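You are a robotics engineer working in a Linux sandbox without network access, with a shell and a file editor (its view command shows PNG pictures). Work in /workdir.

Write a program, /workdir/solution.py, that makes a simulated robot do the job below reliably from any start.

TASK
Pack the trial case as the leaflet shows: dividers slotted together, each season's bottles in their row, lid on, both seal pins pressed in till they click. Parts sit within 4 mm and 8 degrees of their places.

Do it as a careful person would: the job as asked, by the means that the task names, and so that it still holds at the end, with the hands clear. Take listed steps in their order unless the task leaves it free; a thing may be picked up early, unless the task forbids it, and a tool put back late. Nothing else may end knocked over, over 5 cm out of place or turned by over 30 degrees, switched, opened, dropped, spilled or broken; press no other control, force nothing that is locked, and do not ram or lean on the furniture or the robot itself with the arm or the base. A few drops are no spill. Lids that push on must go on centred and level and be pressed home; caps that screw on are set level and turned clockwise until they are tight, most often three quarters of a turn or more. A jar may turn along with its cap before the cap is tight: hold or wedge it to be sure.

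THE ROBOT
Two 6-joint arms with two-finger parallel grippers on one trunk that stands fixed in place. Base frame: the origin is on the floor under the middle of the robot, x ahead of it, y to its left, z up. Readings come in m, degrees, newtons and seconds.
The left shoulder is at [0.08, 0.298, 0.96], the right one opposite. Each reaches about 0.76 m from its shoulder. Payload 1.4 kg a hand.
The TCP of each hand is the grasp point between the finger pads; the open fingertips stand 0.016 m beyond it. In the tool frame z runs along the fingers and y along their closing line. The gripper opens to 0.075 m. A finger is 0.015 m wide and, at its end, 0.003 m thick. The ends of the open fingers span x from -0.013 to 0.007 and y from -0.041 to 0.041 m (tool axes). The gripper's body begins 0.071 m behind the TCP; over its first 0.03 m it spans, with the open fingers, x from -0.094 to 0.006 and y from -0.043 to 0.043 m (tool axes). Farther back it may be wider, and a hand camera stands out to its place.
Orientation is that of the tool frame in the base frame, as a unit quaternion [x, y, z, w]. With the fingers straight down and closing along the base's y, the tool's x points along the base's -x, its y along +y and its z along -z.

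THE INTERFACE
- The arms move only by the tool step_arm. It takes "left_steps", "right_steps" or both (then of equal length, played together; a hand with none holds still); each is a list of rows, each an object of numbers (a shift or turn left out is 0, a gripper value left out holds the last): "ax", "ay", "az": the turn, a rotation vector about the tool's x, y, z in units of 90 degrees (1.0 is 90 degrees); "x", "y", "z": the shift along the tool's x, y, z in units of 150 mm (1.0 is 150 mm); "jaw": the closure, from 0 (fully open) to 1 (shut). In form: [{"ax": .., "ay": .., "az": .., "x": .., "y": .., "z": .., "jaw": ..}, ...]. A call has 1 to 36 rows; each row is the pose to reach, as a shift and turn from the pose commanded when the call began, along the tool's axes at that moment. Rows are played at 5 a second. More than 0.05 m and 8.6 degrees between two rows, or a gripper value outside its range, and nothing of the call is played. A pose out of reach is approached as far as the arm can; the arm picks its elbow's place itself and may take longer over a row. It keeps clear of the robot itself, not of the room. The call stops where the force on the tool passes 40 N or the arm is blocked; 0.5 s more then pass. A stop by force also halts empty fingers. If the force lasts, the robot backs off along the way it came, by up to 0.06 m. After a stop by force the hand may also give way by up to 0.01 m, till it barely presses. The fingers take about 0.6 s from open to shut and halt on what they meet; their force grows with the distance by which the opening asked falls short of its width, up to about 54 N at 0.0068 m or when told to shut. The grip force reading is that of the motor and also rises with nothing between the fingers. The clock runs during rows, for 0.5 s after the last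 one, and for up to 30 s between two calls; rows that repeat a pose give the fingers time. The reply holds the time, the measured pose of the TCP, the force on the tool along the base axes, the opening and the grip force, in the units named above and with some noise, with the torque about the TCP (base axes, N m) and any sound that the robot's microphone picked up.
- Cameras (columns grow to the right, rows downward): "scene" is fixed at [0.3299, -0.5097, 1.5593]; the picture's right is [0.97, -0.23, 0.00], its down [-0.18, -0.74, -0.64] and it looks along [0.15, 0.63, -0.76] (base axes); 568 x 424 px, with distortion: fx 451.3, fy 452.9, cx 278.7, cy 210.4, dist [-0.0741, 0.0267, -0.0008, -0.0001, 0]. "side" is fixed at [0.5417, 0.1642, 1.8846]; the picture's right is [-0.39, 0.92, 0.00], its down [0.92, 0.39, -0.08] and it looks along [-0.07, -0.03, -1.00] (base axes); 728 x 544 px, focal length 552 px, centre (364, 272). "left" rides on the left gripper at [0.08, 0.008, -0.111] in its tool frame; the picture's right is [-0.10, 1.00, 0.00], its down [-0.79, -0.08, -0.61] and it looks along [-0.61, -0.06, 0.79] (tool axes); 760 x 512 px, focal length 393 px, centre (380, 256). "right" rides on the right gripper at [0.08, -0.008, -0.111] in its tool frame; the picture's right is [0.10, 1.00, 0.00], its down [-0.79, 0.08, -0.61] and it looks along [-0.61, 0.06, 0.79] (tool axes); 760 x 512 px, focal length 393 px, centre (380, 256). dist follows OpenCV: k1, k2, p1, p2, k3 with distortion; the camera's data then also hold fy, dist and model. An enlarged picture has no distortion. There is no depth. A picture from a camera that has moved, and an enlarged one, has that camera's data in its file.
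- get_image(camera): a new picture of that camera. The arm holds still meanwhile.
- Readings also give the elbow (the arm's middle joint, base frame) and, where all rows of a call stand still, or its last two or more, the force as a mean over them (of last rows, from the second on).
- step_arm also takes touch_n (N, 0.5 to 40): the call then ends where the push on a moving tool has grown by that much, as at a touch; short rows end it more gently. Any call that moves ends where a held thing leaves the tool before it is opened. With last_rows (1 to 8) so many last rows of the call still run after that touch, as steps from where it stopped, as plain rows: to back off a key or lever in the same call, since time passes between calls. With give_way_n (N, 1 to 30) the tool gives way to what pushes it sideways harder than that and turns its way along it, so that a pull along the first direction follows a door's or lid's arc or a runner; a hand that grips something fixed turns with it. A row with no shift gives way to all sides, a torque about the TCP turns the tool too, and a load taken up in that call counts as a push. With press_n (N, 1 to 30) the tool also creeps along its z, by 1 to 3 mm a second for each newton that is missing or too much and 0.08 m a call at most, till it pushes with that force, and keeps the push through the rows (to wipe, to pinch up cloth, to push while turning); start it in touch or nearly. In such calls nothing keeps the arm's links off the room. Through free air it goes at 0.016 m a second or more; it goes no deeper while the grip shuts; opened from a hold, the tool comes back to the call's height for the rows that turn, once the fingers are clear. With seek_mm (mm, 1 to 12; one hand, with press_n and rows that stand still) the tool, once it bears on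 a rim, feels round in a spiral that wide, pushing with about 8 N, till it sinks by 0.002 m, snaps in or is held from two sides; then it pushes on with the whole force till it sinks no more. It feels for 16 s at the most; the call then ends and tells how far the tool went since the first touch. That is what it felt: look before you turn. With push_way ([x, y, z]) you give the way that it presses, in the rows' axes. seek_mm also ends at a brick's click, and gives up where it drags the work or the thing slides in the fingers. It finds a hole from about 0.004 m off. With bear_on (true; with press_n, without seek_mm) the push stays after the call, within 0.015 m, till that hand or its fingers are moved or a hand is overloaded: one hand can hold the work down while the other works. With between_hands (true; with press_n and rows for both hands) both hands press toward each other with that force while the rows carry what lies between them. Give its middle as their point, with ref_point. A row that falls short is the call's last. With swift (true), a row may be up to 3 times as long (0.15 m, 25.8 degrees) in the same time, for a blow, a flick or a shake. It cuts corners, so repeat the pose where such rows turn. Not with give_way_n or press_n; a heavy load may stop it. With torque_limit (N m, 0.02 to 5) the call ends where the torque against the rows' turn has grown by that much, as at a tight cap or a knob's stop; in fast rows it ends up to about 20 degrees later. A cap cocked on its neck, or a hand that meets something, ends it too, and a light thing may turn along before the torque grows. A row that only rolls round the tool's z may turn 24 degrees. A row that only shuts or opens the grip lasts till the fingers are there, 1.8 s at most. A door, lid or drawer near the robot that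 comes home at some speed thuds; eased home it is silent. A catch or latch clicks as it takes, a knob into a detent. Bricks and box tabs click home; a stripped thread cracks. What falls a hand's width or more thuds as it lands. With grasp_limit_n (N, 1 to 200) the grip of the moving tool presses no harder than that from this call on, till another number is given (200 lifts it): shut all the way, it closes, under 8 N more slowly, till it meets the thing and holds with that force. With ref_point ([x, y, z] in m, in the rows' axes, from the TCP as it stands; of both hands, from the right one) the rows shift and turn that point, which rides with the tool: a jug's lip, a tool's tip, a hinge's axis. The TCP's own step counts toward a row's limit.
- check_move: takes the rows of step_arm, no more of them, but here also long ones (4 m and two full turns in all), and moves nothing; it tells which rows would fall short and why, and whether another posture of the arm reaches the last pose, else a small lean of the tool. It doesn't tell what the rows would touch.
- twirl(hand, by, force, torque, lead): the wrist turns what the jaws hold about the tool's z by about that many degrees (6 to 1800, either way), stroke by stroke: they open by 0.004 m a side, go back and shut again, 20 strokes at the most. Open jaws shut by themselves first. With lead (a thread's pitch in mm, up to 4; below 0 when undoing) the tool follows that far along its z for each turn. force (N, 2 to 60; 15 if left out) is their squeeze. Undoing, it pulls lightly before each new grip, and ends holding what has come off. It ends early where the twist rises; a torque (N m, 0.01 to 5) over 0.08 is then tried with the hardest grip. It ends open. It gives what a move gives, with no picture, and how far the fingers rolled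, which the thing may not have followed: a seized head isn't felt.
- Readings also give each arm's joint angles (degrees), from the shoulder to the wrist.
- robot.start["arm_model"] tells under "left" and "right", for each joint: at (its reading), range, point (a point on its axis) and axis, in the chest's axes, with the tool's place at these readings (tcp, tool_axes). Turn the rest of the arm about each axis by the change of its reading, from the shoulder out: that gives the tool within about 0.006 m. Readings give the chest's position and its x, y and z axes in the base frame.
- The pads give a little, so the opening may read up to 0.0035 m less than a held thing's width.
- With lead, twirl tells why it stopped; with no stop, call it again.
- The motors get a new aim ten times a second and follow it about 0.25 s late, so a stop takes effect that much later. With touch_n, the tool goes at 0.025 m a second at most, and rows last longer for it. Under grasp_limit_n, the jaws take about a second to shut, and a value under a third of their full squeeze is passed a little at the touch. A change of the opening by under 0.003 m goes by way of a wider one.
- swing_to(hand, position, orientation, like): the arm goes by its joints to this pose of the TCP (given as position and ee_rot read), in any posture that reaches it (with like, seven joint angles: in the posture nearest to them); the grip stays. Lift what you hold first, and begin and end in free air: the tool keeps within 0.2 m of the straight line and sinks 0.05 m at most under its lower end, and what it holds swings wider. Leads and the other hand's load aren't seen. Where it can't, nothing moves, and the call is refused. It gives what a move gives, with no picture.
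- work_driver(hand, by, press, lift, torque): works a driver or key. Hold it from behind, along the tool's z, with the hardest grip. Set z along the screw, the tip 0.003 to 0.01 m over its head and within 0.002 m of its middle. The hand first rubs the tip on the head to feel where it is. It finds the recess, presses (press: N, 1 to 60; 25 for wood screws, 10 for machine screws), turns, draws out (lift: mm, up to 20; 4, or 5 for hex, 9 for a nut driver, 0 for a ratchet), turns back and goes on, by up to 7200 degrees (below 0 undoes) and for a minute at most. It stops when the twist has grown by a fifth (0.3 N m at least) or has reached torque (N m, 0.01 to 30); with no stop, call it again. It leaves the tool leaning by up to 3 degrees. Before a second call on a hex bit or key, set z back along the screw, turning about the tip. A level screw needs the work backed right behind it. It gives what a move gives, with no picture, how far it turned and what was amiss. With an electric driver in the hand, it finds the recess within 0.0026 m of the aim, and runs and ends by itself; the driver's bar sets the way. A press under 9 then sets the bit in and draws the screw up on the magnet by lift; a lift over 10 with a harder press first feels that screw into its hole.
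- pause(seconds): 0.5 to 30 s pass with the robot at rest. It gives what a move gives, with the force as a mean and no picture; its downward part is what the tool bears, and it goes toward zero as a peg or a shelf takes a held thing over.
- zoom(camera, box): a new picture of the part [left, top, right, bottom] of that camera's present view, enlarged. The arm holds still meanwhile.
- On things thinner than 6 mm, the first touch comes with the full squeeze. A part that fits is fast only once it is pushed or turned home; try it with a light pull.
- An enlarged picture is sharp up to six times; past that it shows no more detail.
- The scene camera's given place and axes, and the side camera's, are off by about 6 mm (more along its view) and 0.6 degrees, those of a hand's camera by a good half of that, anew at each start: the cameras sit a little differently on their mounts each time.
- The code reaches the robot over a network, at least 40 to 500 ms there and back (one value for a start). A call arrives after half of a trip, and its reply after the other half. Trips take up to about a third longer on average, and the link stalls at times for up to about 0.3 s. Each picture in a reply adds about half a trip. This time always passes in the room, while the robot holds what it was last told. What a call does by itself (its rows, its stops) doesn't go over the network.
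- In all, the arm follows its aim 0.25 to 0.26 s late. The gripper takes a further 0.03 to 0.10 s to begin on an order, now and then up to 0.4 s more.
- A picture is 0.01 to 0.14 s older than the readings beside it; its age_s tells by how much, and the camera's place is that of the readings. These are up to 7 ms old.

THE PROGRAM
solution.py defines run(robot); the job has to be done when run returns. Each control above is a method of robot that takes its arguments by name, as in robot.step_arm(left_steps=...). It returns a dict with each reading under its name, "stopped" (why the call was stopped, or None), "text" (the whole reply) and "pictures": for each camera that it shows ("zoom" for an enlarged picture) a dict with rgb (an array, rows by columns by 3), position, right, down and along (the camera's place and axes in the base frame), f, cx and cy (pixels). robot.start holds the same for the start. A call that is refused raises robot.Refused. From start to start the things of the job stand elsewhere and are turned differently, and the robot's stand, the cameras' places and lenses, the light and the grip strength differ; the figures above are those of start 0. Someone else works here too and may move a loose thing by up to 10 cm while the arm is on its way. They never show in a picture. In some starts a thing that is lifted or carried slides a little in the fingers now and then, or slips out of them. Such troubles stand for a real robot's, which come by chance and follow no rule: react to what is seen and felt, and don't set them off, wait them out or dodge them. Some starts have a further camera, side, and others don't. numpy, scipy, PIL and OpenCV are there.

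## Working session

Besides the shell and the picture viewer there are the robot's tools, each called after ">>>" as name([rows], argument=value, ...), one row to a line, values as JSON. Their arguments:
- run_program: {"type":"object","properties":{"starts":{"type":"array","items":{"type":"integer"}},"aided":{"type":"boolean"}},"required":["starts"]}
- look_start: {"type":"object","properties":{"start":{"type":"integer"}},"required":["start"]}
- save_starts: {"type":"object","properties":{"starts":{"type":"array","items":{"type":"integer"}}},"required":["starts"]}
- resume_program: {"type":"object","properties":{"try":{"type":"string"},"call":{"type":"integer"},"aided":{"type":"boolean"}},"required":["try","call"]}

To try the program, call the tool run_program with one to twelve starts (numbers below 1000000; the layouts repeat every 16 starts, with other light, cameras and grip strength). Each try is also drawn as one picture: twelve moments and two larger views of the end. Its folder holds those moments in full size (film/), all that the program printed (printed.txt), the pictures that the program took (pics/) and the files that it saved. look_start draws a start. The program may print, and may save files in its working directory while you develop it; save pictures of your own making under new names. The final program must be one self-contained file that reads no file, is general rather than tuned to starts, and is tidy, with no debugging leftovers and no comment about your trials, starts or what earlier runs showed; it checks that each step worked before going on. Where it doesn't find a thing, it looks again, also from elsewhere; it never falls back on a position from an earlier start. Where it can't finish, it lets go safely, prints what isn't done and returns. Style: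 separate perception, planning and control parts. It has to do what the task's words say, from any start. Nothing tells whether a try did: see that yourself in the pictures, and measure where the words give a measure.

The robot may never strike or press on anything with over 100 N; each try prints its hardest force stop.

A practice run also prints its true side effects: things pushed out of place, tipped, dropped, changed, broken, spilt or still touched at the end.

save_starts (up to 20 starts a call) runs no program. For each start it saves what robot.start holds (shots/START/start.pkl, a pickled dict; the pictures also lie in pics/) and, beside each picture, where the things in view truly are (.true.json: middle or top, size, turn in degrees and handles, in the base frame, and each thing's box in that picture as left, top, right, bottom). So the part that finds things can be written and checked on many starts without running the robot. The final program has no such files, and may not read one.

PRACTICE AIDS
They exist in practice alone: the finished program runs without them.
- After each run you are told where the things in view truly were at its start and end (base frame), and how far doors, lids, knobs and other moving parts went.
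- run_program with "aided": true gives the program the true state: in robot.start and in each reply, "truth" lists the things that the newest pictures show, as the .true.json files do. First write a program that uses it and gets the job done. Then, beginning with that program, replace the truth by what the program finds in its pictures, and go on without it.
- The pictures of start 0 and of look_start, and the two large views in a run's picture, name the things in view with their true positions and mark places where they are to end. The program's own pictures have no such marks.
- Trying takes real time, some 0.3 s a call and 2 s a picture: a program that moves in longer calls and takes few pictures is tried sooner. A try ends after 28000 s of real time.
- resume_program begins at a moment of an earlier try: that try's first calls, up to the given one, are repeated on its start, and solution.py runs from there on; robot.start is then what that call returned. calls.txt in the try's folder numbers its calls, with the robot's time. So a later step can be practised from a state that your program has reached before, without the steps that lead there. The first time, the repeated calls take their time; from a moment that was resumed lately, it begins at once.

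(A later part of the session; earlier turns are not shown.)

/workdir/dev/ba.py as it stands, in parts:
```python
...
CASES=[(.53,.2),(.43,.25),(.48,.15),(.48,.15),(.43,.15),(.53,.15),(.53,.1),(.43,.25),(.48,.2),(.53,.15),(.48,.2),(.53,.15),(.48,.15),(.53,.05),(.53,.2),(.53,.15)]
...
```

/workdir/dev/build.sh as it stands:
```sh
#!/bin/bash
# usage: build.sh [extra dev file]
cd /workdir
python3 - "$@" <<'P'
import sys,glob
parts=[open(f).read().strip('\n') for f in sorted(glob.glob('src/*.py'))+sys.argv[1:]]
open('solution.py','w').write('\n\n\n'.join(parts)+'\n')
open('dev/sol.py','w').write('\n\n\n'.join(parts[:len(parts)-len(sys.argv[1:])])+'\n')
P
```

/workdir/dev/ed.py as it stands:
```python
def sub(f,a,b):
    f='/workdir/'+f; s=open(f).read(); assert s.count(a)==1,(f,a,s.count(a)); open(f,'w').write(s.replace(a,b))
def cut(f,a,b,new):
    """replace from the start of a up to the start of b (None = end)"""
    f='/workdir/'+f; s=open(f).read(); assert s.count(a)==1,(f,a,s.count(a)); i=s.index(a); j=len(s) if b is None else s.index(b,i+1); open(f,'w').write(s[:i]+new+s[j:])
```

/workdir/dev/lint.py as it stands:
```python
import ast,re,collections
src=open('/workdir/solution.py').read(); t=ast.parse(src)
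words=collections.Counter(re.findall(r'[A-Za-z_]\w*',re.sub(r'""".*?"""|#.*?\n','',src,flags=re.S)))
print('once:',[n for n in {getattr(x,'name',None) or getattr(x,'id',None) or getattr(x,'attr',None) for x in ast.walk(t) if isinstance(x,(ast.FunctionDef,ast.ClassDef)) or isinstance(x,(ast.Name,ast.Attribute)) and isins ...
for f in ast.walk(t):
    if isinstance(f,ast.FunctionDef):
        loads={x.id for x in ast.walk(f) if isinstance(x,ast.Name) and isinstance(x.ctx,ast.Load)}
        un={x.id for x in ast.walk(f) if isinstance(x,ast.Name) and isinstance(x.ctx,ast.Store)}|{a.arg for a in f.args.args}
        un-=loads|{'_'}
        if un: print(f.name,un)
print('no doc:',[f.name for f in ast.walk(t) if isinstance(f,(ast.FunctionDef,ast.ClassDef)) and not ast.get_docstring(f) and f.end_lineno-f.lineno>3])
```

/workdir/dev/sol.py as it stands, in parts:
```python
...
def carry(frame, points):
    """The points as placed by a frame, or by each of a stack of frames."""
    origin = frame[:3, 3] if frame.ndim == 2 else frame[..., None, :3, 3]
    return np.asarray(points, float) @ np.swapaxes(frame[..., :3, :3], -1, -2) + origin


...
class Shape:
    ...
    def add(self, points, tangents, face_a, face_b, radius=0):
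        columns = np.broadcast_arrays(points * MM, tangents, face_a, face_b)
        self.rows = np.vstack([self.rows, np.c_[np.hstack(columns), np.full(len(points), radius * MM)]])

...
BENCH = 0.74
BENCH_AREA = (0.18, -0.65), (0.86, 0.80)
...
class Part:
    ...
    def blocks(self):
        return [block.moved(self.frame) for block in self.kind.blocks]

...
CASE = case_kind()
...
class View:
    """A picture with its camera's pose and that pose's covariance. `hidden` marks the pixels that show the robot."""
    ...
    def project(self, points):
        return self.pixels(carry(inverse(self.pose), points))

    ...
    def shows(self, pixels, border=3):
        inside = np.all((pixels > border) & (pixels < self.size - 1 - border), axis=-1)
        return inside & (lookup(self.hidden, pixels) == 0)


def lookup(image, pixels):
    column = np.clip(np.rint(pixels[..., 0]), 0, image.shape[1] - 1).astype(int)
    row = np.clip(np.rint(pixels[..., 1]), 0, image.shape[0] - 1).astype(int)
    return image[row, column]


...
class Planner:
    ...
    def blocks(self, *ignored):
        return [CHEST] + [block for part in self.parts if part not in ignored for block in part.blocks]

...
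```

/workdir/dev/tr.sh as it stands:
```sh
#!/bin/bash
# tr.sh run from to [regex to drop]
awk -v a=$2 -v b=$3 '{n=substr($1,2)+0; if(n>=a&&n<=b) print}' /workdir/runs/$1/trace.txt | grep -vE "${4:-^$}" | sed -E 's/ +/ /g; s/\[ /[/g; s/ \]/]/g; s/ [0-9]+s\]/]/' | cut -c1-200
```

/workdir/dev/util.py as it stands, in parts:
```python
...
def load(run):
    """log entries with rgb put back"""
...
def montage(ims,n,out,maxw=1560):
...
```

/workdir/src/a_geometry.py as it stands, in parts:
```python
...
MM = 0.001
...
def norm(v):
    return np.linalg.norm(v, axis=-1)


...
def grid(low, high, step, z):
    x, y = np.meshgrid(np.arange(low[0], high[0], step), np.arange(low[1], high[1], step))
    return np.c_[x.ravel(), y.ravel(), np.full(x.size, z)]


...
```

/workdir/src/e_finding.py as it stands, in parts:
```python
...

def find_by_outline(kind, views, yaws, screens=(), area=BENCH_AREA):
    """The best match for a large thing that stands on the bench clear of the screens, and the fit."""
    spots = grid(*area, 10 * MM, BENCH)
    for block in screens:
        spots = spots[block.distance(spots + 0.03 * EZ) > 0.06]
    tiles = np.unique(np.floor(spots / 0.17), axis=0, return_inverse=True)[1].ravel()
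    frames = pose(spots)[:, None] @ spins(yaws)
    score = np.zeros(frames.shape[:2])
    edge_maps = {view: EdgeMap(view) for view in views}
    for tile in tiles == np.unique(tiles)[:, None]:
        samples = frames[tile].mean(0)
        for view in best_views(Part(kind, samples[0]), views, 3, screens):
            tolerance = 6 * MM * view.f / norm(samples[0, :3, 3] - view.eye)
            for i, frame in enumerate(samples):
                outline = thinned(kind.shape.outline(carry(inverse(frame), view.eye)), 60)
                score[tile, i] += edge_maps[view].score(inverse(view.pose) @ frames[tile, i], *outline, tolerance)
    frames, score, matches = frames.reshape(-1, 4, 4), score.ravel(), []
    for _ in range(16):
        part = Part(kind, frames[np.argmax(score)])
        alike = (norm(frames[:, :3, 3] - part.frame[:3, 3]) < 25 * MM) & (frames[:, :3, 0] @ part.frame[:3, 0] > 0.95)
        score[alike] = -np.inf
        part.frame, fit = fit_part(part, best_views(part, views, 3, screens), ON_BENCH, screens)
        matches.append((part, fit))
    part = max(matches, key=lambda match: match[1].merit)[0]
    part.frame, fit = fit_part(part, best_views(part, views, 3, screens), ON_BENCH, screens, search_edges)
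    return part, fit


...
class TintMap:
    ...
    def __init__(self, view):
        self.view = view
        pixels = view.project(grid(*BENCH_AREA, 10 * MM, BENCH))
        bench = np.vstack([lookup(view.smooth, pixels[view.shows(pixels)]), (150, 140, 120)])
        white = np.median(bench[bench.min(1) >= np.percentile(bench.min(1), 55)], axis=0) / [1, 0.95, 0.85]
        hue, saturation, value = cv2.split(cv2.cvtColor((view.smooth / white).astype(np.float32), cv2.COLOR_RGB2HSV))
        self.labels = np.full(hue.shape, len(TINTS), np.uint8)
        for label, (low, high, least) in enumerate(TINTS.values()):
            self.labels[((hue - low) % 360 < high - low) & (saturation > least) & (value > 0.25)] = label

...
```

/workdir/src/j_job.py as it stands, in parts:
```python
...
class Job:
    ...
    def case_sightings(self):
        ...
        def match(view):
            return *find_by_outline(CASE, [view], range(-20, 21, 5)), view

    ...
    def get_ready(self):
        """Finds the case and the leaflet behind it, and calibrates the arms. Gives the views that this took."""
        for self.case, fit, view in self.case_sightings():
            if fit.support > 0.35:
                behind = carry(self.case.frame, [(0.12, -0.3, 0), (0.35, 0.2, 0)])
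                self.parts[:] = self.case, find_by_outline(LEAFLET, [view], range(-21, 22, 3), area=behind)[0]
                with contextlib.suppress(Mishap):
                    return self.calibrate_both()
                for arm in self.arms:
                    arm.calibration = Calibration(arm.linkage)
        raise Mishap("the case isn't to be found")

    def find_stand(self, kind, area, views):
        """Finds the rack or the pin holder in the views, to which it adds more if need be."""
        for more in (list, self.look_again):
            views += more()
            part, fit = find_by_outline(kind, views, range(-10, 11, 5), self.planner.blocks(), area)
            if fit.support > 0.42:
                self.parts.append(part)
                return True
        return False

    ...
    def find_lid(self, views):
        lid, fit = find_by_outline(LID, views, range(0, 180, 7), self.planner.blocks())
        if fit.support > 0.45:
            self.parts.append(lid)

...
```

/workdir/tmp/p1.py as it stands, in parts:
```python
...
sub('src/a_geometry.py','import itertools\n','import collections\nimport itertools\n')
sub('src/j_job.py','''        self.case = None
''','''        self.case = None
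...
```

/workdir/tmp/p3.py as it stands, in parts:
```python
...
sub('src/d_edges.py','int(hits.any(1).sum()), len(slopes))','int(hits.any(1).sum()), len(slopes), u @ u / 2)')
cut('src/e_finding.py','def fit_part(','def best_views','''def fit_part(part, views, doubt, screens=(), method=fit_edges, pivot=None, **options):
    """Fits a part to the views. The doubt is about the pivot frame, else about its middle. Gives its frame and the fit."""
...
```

```bash
cd /workdir; dev/tr.sh 034_start139 0 30 ' go |rock|fit '| cut -c1-130; echo; dev/tr.sh 034_start143 0 12 ' go |rock|fit '| cut -c1-130; echo;  dev/tr.sh 034_start139 110 126 ' go |rock|MARK'| cut -c1-150; cd dev; python3 - <<'E'
from util import *
ims=[]
for r in '034_start139','034_start143':
    fs=sorted(glob.glob(f'/workdir/runs/{r}/pics/*scene.png'))[:2]; ims+=[cv2.imread(f) for f in fs]
montage(ims,2,'/workdir/tmp/a.png')
E
```

```text
[3] outline case [531.3 162.6 740.] [0. 0. -1.1] [-0. 0.1 0. 0. 0. -0.] sup 0.62 n 863
[3] outline case [456. 412. 740.] [0. 0. -2.7] [-0.5 1.1 0. 0. 0. -0.8] sup 0.67 n 777
[3] outline leaflet [772.1 93.5 740.] [0. 0. -7.7] [-0.4 -1.7 0. 0. 0. 0.] sup 0.81 n 180
[17] mount [2.6 1.1 -1.9 0.3 0.1 0.2] sup 0.94 n 665
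[17] cam left [-2.9 0.4 -6.4 -0.6 0.4 -0.5] sup 0.30 n 749
[17] cam left [-19.5 19.3 1.4 -1.7 -3.9 -3.8] sup 0.28 n 569
[17] cam left [-25. -58. -12.6 -1.5 -0.6 3.5] sup 0.32 n 718
[17] cam left [-24.1 50.6 -12.4 1.4 3.6 0.4] sup 0.25 n 672
[17] cam left [3.6 30.3 -9.4 1.7 3. 4.1] sup 0.21 n 672
[17] cam left [-21.8 -9.3 4.9 -1.5 -8.9 1.9] sup 0.30 n 740
[17] cam left [-8.6 20.4 5.1 4.7 -1. -3.4] sup 0.30 n 509
[17] cam left [-2.9 0.4 -6.4 -0.6 0.4 -0.5] sup 0.30 n 749
[17] cam left [-19.5 19.3 1.4 -1.7 -3.9 -3.8] sup 0.28 n 569
[17] cam left [-25. -58. -12.6 -1.5 -0.6 3.5] sup 0.32 n 718
[17] cam left [-24.1 50.6 -12.4 1.4 3.6 0.4] sup 0.25 n 672
[17] cam left [3.6 30.3 -9.4 1.7 3. 4.1] sup 0.21 n 672
[17] cam left [-21.8 -9.3 4.9 -1.5 -8.9 1.9] sup 0.30 n 740
[17] cam left [-8.6 20.4 5.1 4.7 -1. -3.4] sup 0.30 n 509
[17] cam left [-19.5 19.3 1.4 -1.7 -3.9 -3.8] sup 0.28 n 569
[17] cam left [-25. -58. -12.6 -1.5 -0.6 3.5] sup 0.32 n 718
[17] cam left [-24.1 50.6 -12.4 1.4 3.6 0.4] sup 0.25 n 672
[17] cam left [3.6 30.3 -9.4 1.7 3. 4.1] sup 0.21 n 672
[17] cam left [-21.8 -9.3 4.9 -1.5 -8.9 1.9] sup 0.30 n 740
[17] cam left [-8.6 20.4 5.1 4.7 -1. -3.4] sup 0.30 n 509
[17] cam left [-2.9 0.4 -6.4 -0.6 0.4 -0.5] sup 0.30 n 749
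[17] cam left [-19.5 19.3 1.4 -1.7 -3.9 -3.8] sup 0.28 n 569
[17] cam left [-25. -58. -12.6 -1.5 -0.6 3.5] sup 0.32 n 718
[17] cam left [-24.1 50.6 -12.4 1.4 3.6 0.4] sup 0.25 n 672
[17] cam left [3.6 30.3 -9.4 1.7 3. 4.1] sup 0.21 n 672
[17] cam left [-21.8 -9.3 4.9 -1.5 -8.9 1.9] sup 0.30 n 740
[17] cam left [-8.6 20.4 5.1 4.7 -1. -3.4] sup 0.30 n 509
[17] cam left [-2.9 0.4 -6.4 -0.6 0.4 -0.5] sup 0.30 n 749
[17] cam left [-25. -58. -12.6 -1.5 -0.6 3.5] sup 0.32 n 718
[17] cam left [-24.1 50.6 -12.4 1.4 3.6 0.4] sup 0.25 n 672
[17] cam left [3.6 30.3 -9.4 1.7 3. 4.1] sup 0.21 n 672
[17] cam left [-21.8 -9.3 4.9 -1.5 -8.9 1.9] sup 0.30 n 740
[17] cam left [-8.6 20.4 5.1 4.7 -1. -3.4] sup 0.30 n 509
[17] cam left [-2.9 0.4 -6.4 -0.6 0.4 -0.5] sup 0.30 n 749
[17] cam left [-19.5 19.3 1.4 -1.7 -3.9 -3.8] sup 0.28 n 569
[17] cam left [-25. -58. -12.6 -1.5 -0.6 3.5] sup 0.32 n 718
[17] cam left [-24.1 50.6 -12.4 1.4 3.6 0.4] sup 0.25 n 672
[17] cam left [3.6 30.3 -9.4 1.7 3. 4.1] sup 0.21 n 672
[17] cam left [-21.8 -9.3 4.9 -1.5 -8.9 1.9] sup 0.30 n 740
[17] cam left [-8.6 20.4 5.1 4.7 -1. -3.4] sup 0.30 n 509
[17] cam left [-2.9 0.4 -6.4 -0.6 0.4 -0.5] sup 0.30 n 749
[17] cam left [-19.5 19.3 1.4 -1.7 -3.9 -3.8] sup 0.28 n 569
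[17] cam left [-24.1 50.6 -12.4 1.4 3.6 0.4] sup 0.25 n 672
[17] cam left [3.6 30.3 -9.4 1.7 3. 4.1] sup 0.21 n 672
[17] cam left [-21.8 -9.3 4.9 -1.5 -8.9 1.9] sup 0.30 n 740
[17] cam left [-8.6 20.4 5.1 4.7 -1. -3.4] sup 0.30 n 509
[17] cam left [-2.9 0.4 -6.4 -0.6 0.4 -0.5] sup 0.30 n 749
[17] cam left [-19.5 19.3 1.4 -1.7 -3.9 -3.8] sup 0.28 n 569
[17] cam left [-25. -58. -12.6 -1.5 -0.6 3.5] sup 0.32 n 718
[17] cam left [-24.1 50.6 -12.4 1.4 3.6 0.4] sup 0.25 n 672
[17] cam left [3.6 30.3 -9.4 1.7 3. 4.1] sup 0.21 n 672
[17] cam left [-21.8 -9.3 4.9 -1.5 -8.9 1.9] sup 0.30 n 740
[17] cam left [-8.6 20.4 5.1 4.7 -1. -3.4] sup 0.30 n 509
[17] cam left [-2.9 0.4 -6.4 -0.6 0.4 -0.5] sup 0.30 n 749
[17] cam left [-19.5 19.3 1.4 -1.7 -3.9 -3.8] sup 0.28 n 569
[17] cam left [-25. -58. -12.6 -1.5 -0.6 3.5] sup 0.32 n 718
[17] cam left [3.6 30.3 -9.4 1.7 3. 4.1] sup 0.21 n 672
[17] cam left [-21.8 -9.3 4.9 -1.5 -8.9 1.9] sup 0.30 n 740
[17] cam left [-8.6 20.4 5.1 4.7 -1. -3.4] sup 0.30 n 509
[17] cam left [-2.9 0.4 -6.4 -0.6 0.4 -0.5] sup 0.30 n 749
[17] cam left [-19.5 19.3 1.4 -1.7 -3.9 -3.8] sup 0.28 n 569
[17] cam left [-25. -58. -12.6 -1.5 -0.6 3.5] sup 0.32 n 718
[17] cam left [-24.1 50.6 -12.4 1.4 3.6 0.4] sup 0.25 n 672
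[17] cam left [3.6 30.3 -9.4 1.7 3. 4.1] sup 0.21 n 672
[17] cam left [-21.8 -9.3 4.9 -1.5 -8.9 1.9] sup 0.30 n 740
[17] cam left [-8.6 20.4 5.1 4.7 -1. -3.4] sup 0.30 n 509
[17] cam left [-2.9 0.4 -6.4 -0.6 0.4 -0.5] sup 0.30 n 749
[17] cam left [-19.5 19.3 1.4 -1.7 -3.9 -3.8] sup 0.28 n 569
[17] cam left [-25. -58. -12.6 -1.5 -0.6 3.5] sup 0.32 n 718
[17] cam left [-24.1 50.6 -12.4 1.4 3.6 0.4] sup 0.25 n 672
[17] cam left [-21.8 -9.3 4.9 -1.5 -8.9 1.9] sup 0.30 n 740
[17] cam left [-8.6 20.4 5.1 4.7 -1. -3.4] sup 0.30 n 509
[17] cam left [-2.9 0.4 -6.4 -0.6 0.4 -0.5] sup 0.30 n 749
[17] cam left [-19.5 19.3 1.4 -1.7 -3.9 -3.8] sup 0.28 n 569
[17] cam left [-25. -58. -12.6 -1.5 -0.6 3.5] sup 0.32 n 718
[17] cam left [-24.1 50.6 -12.4 1.4 3.6 0.4] sup 0.25 n 672
[17] cam left [3.6 30.3 -9.4 1.7 3. 4.1] sup 0.21 n 672
[17] cam left [-21.8 -9.3 4.9 -1.5 -8.9 1.9] sup 0.30 n 740
[17] cam left [-8.6 20.4 5.1 4.7 -1. -3.4] sup 0.30 n 509
[17] cam left [-2.9 0.4 -6.4 -0.6 0.4 -0.5] sup 0.30 n 749
[17] cam left [-19.5 19.3 1.4 -1.7 -3.9 -3.8] sup 0.28 n 569
[17] cam left [-25. -58. -12.6 -1.5 -0.6 3.5] sup 0.32 n 718
[17] cam left [-24.1 50.6 -12.4 1.4 3.6 0.4] sup 0.25 n 672
[17] cam left [3.6 30.3 -9.4 1.7 3. 4.1] sup 0.21 n 672
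[17] cam left [-8.6 20.4 5.1 4.7 -1. -3.4] sup 0.30 n 509
[17] cam left [-2.9 0.4 -6.4 -0.6 0.4 -0.5] sup 0.30 n 749
[17] cam left [-19.5 19.3 1.4 -1.7 -3.9 -3.8] sup 0.28 n 569
[17] cam left [-25. -58. -12.6 -1.5 -0.6 3.5] sup 0.32 n 718
[17] cam left [-24.1 50.6 -12.4 1.4 3.6 0.4] sup 0.25 n 672
[17] cam left [3.6 30.3 -9.4 1.7 3. 4.1] sup 0.21 n 672
[17] cam left [-21.8 -9.3 4.9 -1.5 -8.9 1.9] sup 0.30 n 740
[17] cam left [-8.6 20.4 5.1 4.7 -1. -3.4] sup 0.30 n 509
[17] cam left [-2.9 0.4 -6.4 -0.6 0.4 -0.5] sup 0.30 n 749
[17] cam left [-19.5 19.3 1.4 -1.7 -3.9 -3.8] sup 0.28 n 569
[17] cam left [-25. -58. -12.6 -1.5 -0.6 3.5] sup 0.32 n 718
[17] cam left [-24.1 50.6 -12.4 1.4 3.6 0.4] sup 0.25 n 672
[17] cam left [3.6 30.3 -9.4 1.7 3. 4.1] sup 0.21 n 672
[17] cam left [-21.8 -9.3 4.9 -1.5 -8.9 1.9] sup 0.30 n 740
[17] MISHAP the left hand's camera doesn't find the case
[17] outline leaflet [772.2 93.3 740.] [0. 0. -7.8] [0.1 0.6 0. 0. 0. 0.] sup 0.81 n 180

[3] outline case [847.5 149.2 740.] [0. 0. -3.4] [0.2 1.7 0. 0. 0. -0.1] sup 0.66 n 904
[3] outline case [847.7 149.9 740.] [0. 0. -3.1] [0.4 1.5 0. 0. 0. 0.3] sup 0.65 n 903
[3] outline leaflet [1168. 129.3 740.] [0. 0. -0.6] [0. 2.5 0. 0. 0. -0.] sup 0.82 n 60
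[3] mount [0. 0. 0. 0. 0. 0.] sup 0.00 n 0
[3] MISHAP the left hand's camera doesn't find the case
[3] outline leaflet [1167.9 127.9 740.] [0. 0. -0.6] [-0. 0.8 0. 0. 0. -0.] sup 0.82 n 61
[3] mount [0. 0. 0. 0. 0. 0.] sup 0.00 n 0
[3] MISHAP the left hand's camera doesn't find the case
[5] outline case [495.4 142.5 740.] [0. 0. -3.2] [-0. 0. 0. 0. 0. -0.] sup 0.56 n 663
[5] outline leaflet [679. 108.6 740.] [0. 0. -9.7] [-0.3 -0. 0. 0. 0. -0.] sup 0.83 n 58

[111] cam right [-0.3 0.1 -0.1 0. 0. 0.1] sup 0.78 n 715
[112] cam left [-0.6 0.2 -0.2 0. -0. -0.2] sup 0.82 n 491
[112] fit 9 locate long divider [1. 0.1 1.2 0.3 0.4 -0.2] sup 0.86 n 169 at [24.2 0. 5.3 0.6 -0.1 179.8]
[112] fit 10 locate long divider [-2.1 -1. 0.7 -0.3 2.2 -0.] sup 0.97 n 138 at [21. -1.2 5.9 4. 0.4 179.8]
[112] SIGHT place long divider [21.4 -1.3 5.9 3.6 0.4 179.7]
[112] PICK long divider None left 0.67 [-1.1 290.6 6.] h89 t15 -> [-23. 0. 4.2] h-91 t15 
[114] cam left [0. 0. 0. 0. 0. 0.] sup 0.00 n 0
[114] fit 11 locate long divider [-1.6 -0. -0.2 -0.1 -0.2 1.2] sup 0.58 n 116 at [-2.6 290.5 5.8 -0.1 -0.2 1.3]
[114] fit 12 locate long divider [-1.8 2.7 1.9 -0.7 -0.3 1.2] sup 0.61 n 114 at [-2.8 293. 7.9 -0.7 -0.3 1.3]
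[114] SIGHT grasp long divider NO
[114] MISHAP the long divider isn't where it was
[117] cam left [-0.5 -0.9 0.2 -0.2 0.1 -0.2] sup 0.75 n 284
[119] cam left [0. 0. 0. 0. 0. 0.] sup 0.00 n 0
[121] cam left [0.1 0.1 -0.1 -0. -0.1 0.1] sup 0.86 n 280
[121] fit 13 find_among long divider [2.8 12. 0.9 0.7 0.5 -0.7] sup 0.27 n 85 at [-20.6 12.4 5.1 0.7 0.5 -0.7]
[121] fit 14 find_among long divider [0.8 -0.6 -6.9 0.5 6.3 0.2] sup 0.21 n 572 at [-39.4 290.1 -0.7 0.4 6.3 0.2]
[121] fit 15 find_among long divider [-0.2 0.2 -0.7 -0.2 0.4 -0.1] sup 0.84 n 491 at [-1.4 290.6 5.3 -0.2 0.4 -0.1]
[121] colour
[121] PICK long divider None left 0.69 [-1.4 290.6 5.3] h89 t15 -> [-23. 0. 4.2] h-91 t15 
[123] cam left [0. 0. 0. 0. 0. 0.] sup 0.00 n 0
[123] fit 16 locate long divider [0.7 -1.9 -1.2 -0. -0. -0.1] sup 0.80 n 171 at [-0.7 288.8 4.1 -0.2 0.3 -0.2]
[123] SIGHT grasp long divider [-0.7 289.2 4.3 -0.2 0.3 -0.2]
[126] fingers 0.0 2.1 50.9
```

View /workdir/tmp/a.png

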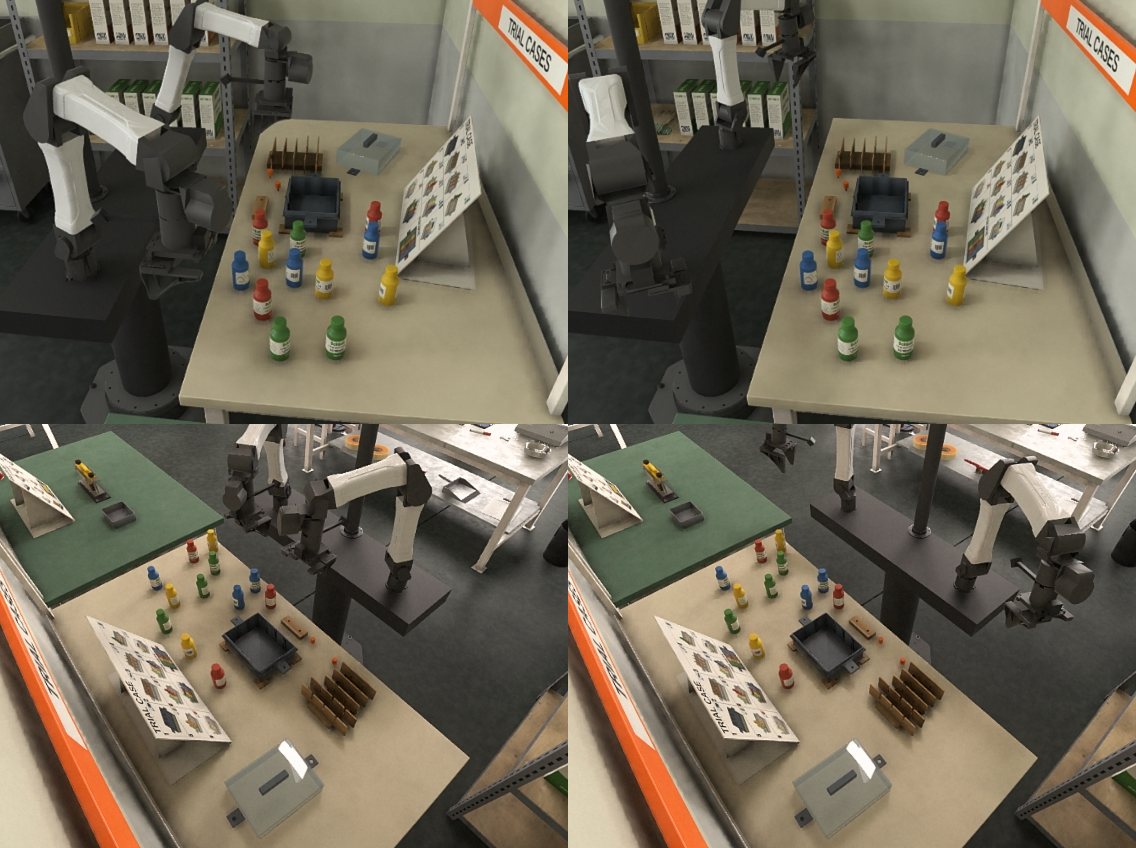

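```bash
cd /workdir; dev/build.sh; sed -n 115,121p src/a_geometry.py; cd dev; export OMP_NUM_THREADS=1; cat > t11.py <<'E'
from rv import *
def scenes():
    seen=set()
    for r in sorted(glob.glob('/workdir/runs/0[123]*')):
        s=int(r.split('start')[1])
        if s in seen or not os.path.exists(r+'/log.pkl'): continue
        log=load(r)
        if log[0][2]['clock']>1 or len(log)<4: continue
        seen.add(s)
        for i in 0,3:
            if 'scene' in log[i][2]['pictures']: yield s,i,View(rgb(log[i][2]['pictures']['scene']))
if __name__=='__main__':
    R=[]
    for s,i,view in scenes():
        spots = grid(*BENCH_AREA, 10 * MM, BENCH)
        pixels = view.project(spots[:, None] + grid((-0.05, -0.07), (0.051, 0.071), 0.02, 0.05))
        tone = lookup(view.smooth[...,0], pixels).mean(1); tone/=np.percentile(tone[view.shows(pixels).all(1)],80)
        c=np.array(CASES[s%16]); near=lambda p,r: norm(spots[:,:2]-p)<r
        R.append((s,i,tone[near(c,.02)].max(),tone[near(c+(-.073,.29),.06)].min(),tone[spots[:,0]>c[0]+.22].min()))
    R=np.array(R); np.set_printoptions(precision=2); print(len(R)); print(R[np.argsort(-R[:,2])[:10]]); print(np.percentile(R[:,2:],[0,5,25,50,75,95,100],axis=0).T)
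E
python3 t11.py
```

```text
def grid(low, high, step, z):
    x, y = np.meshgrid(np.arange(low[0], high[0], step), np.arange(low[1], high[1], step))
    return np.c_[x.ravel(), y.ravel(), np.full(x.size, z)]


110
[[136.     0.     0.56   0.33   0.44]
 [ 45.     0.     0.4    0.37   0.55]
 [ 91.     0.     0.4    0.36   0.49]
 [ 91.     3.     0.4    0.39   0.48]
 [103.     3.     0.39   0.44   0.28]
 [ 45.     3.     0.39   0.41   0.53]
 [138.     3.     0.38   0.38   0.49]
 [ 15.     3.     0.38   0.36   0.51]
 [ 11.     0.     0.37   0.36   0.48]
 [ 11.     3.     0.37   0.39   0.47]]
[[0.23 0.26 0.28 0.3  0.34 0.38 0.56]
 [0.31 0.33 0.36 0.39 0.41 0.52 0.69]
 [0.24 0.43 0.48 0.52 0.68 0.74 0.77]]
```

```bash
cd /workdir/dev; export OMP_NUM_THREADS=1; python3 - <<'E'
from t11 import *
R=[]
for s,i,view in scenes():
    spots = grid(*BENCH_AREA, 10 * MM, BENCH)
    pixels = view.project(spots[:, None] + grid((-0.05, -0.07), (0.051, 0.071), 0.02, 0.05))
    col=lookup(view.smooth, pixels); warm=(2*col[...,0]-col[...,2]).mean(1); warm/=np.percentile(warm[view.shows(pixels).all(1)],80)
    p0=view.project(spots); bench = lookup(view.smooth, p0[view.shows(p0)]); b=np.median(bench[bench.min(1) >= np.percentile(bench.min(1), 55)], axis=0)
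    col=col/b; share=((col[...,0]<.5)&(col[...,2]>col[...,0])).mean(1)
    c=np.array(CASES[s%16]); near=lambda p,r: norm(spots[:,:2]-p)<r
    R.append((s,i,share[near(c,.02)].min(),share[near(c+(-.073,.29),.06)].max(),share[spots[:,0]>c[0]+.22].max(),warm[near(c,.02)].max(),warm[near(c+(-.073,.29),.06)].min(),warm[spots[:,0]>c[0]+.22].min()))
R=np.array(R); np.set_printoptions(precision=2); print(R[np.argsort(R[:,2])[:4]]); print(np.percentile(R[:,2:],[0,5,25,50,75,95,100],axis=0).T)
E
```

```text
[[136.     0.     0.31   0.06   1.     0.48   0.42   0.36]
 [138.     3.     0.77   0.     0.42   0.3    0.48   0.41]
 [  1.     0.     0.83   0.     0.6    0.3    0.44   0.4 ]
 [  4.     0.     0.83   0.17   0.5    0.28   0.47   0.41]]
[[0.31 0.83 0.9  1.   1.   1.   1.  ]
 [0.   0.   0.   0.   0.08 0.6  0.88]
 [0.06 0.15 0.19 0.42 0.77 1.   1.  ]
 [0.17 0.18 0.2  0.22 0.27 0.31 0.48]
 [0.3  0.37 0.44 0.47 0.5  0.57 0.74]
 [0.23 0.35 0.4  0.45 0.6  0.66 0.68]]
```

```bash
cd /workdir/dev; export OMP_NUM_THREADS=1; python3 - <<'E'
from ed import *
e='src/e_finding.py'; j='src/j_job.py'
sub(e,'''def find_by_outline(kind, views, yaws, screens=(), area=BENCH_AREA):
    """The best match for a large thing that stands on the bench clear of the screens, and the fit."""
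    spots = grid(*area, 10 * MM, BENCH)
''','''def bench_spots(area=BENCH_AREA):
    return grid(*area, 10 * MM, BENCH)


def dark_spots(view):
    """The spots on the bench at which the view shows a patch as large and as dark a grey as the case."""
    spots = bench_spots()
    pixels = view.project(spots[:, None] + grid((-0.05, -0.07), (0.06, 0.08), 0.02, 0.05))
    warmth = lookup(view.smooth, pixels).mean(1) @ [2, 0, -1]
    bench = np.percentile(warmth[view.shows(pixels).any(1)], 80)
    return spots[warmth <= max(0.38 * bench, warmth.min())]


def find_by_outline(kind, views, yaws, spots, screens=()):
    """The best match for a large thing that stands at one of the spots, clear of the screens, and the fit."""
''')
sub(e,'view.project(grid(*BENCH_AREA, 10 * MM, BENCH))','view.project(bench_spots())')
sub(j,'range(-20, 21, 5)), view','range(-20, 21, 5), dark_spots(view)), view')
sub(j,'behind = carry(self.case.frame, [(0.12, -0.3, 0), (0.35, 0.2, 0)])','behind = bench_spots(carry(self.case.frame, [(0.12, -0.3, 0), (0.35, 0.2, 0)]))')
sub(j,'area=behind','behind')
sub(j,'self.planner.blocks(), area)','bench_spots(area), self.planner.blocks())')
sub(j,'range(0, 180, 7), self','range(0, 180, 7), bench_spots(), self')
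E
cd ..; dev/build.sh; cd dev; cat > t11b.py <<'E'
from t11 import *
import sys
n=0; S=[]
for s,i,view in scenes():
    if i!=int(sys.argv[1]): continue
    p,f=find_by_outline(CASE,[view],range(-20,21,5),dark_spots(view)); e=norm(p.frame[:2,3]-CASES[s%16]); n+=1; S.append(f.support)
    if e>.03 or f.support<.45: print(s,i,round(e/MM),round(yaw(p.frame)),round(f.support,2),round(f.merit),flush=True)
print(n,min(S))
E
python3 t11b.py 0 & python3 t11b.py 3; wait
```

```text
5 3 43 0 0.63 245
7 3 178 10 0.39 37
5 0 42 0 0.62 232
86 0 14 -2 0.45 83
103 3 104 -15 0.38 22
51 0.3756476683937824
136 0 478 -1 0.49 98
59 0.44819277108433736
```

```bash
cd /workdir; dev/build.sh; python3 dev/lint.py; awk 'length>120' solution.py | wc -l; wc -l solution.py; sed -n 1,27p solution.py; grep -n "print(\|open(\|truth\|pickle" solution.py; rm -rf bak/src_035; cp -r src bak/src_035
```

```text
once: ['run', '__lt__']
no doc: ['run', '__init__', '__init__', '__init__', '__init__', '__init__', '__init__', '__init__', 'park', 'room']
0
2072 solution.py
"""Packs the trial case: dividers, bottles by season, lid and seal pins.

The arms' readings are too coarse for this job, so every fine move is steered by the hands' cameras:
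edge models of the fingers, the case and the parts are fitted to their pictures.

Parts of the file: geometry, models, perception, planning, control, the job.
"""
import collections
import contextlib
import itertools
from dataclasses import dataclass, field

import cv2
import numpy as np
from scipy.spatial import Delaunay
from scipy.spatial.transform import Rotation

# ======================================================================================
# Geometry
# ======================================================================================

MM = 0.001
DEG = np.pi / 180
EX, EY, EZ = np.eye(3)
inverse = np.linalg.inv


2069:        print(f"Stopped: {trouble}.")
2072:    print(f"Not packed: {', '.join(undone)}." if undone else "The case is packed and sealed.")
```

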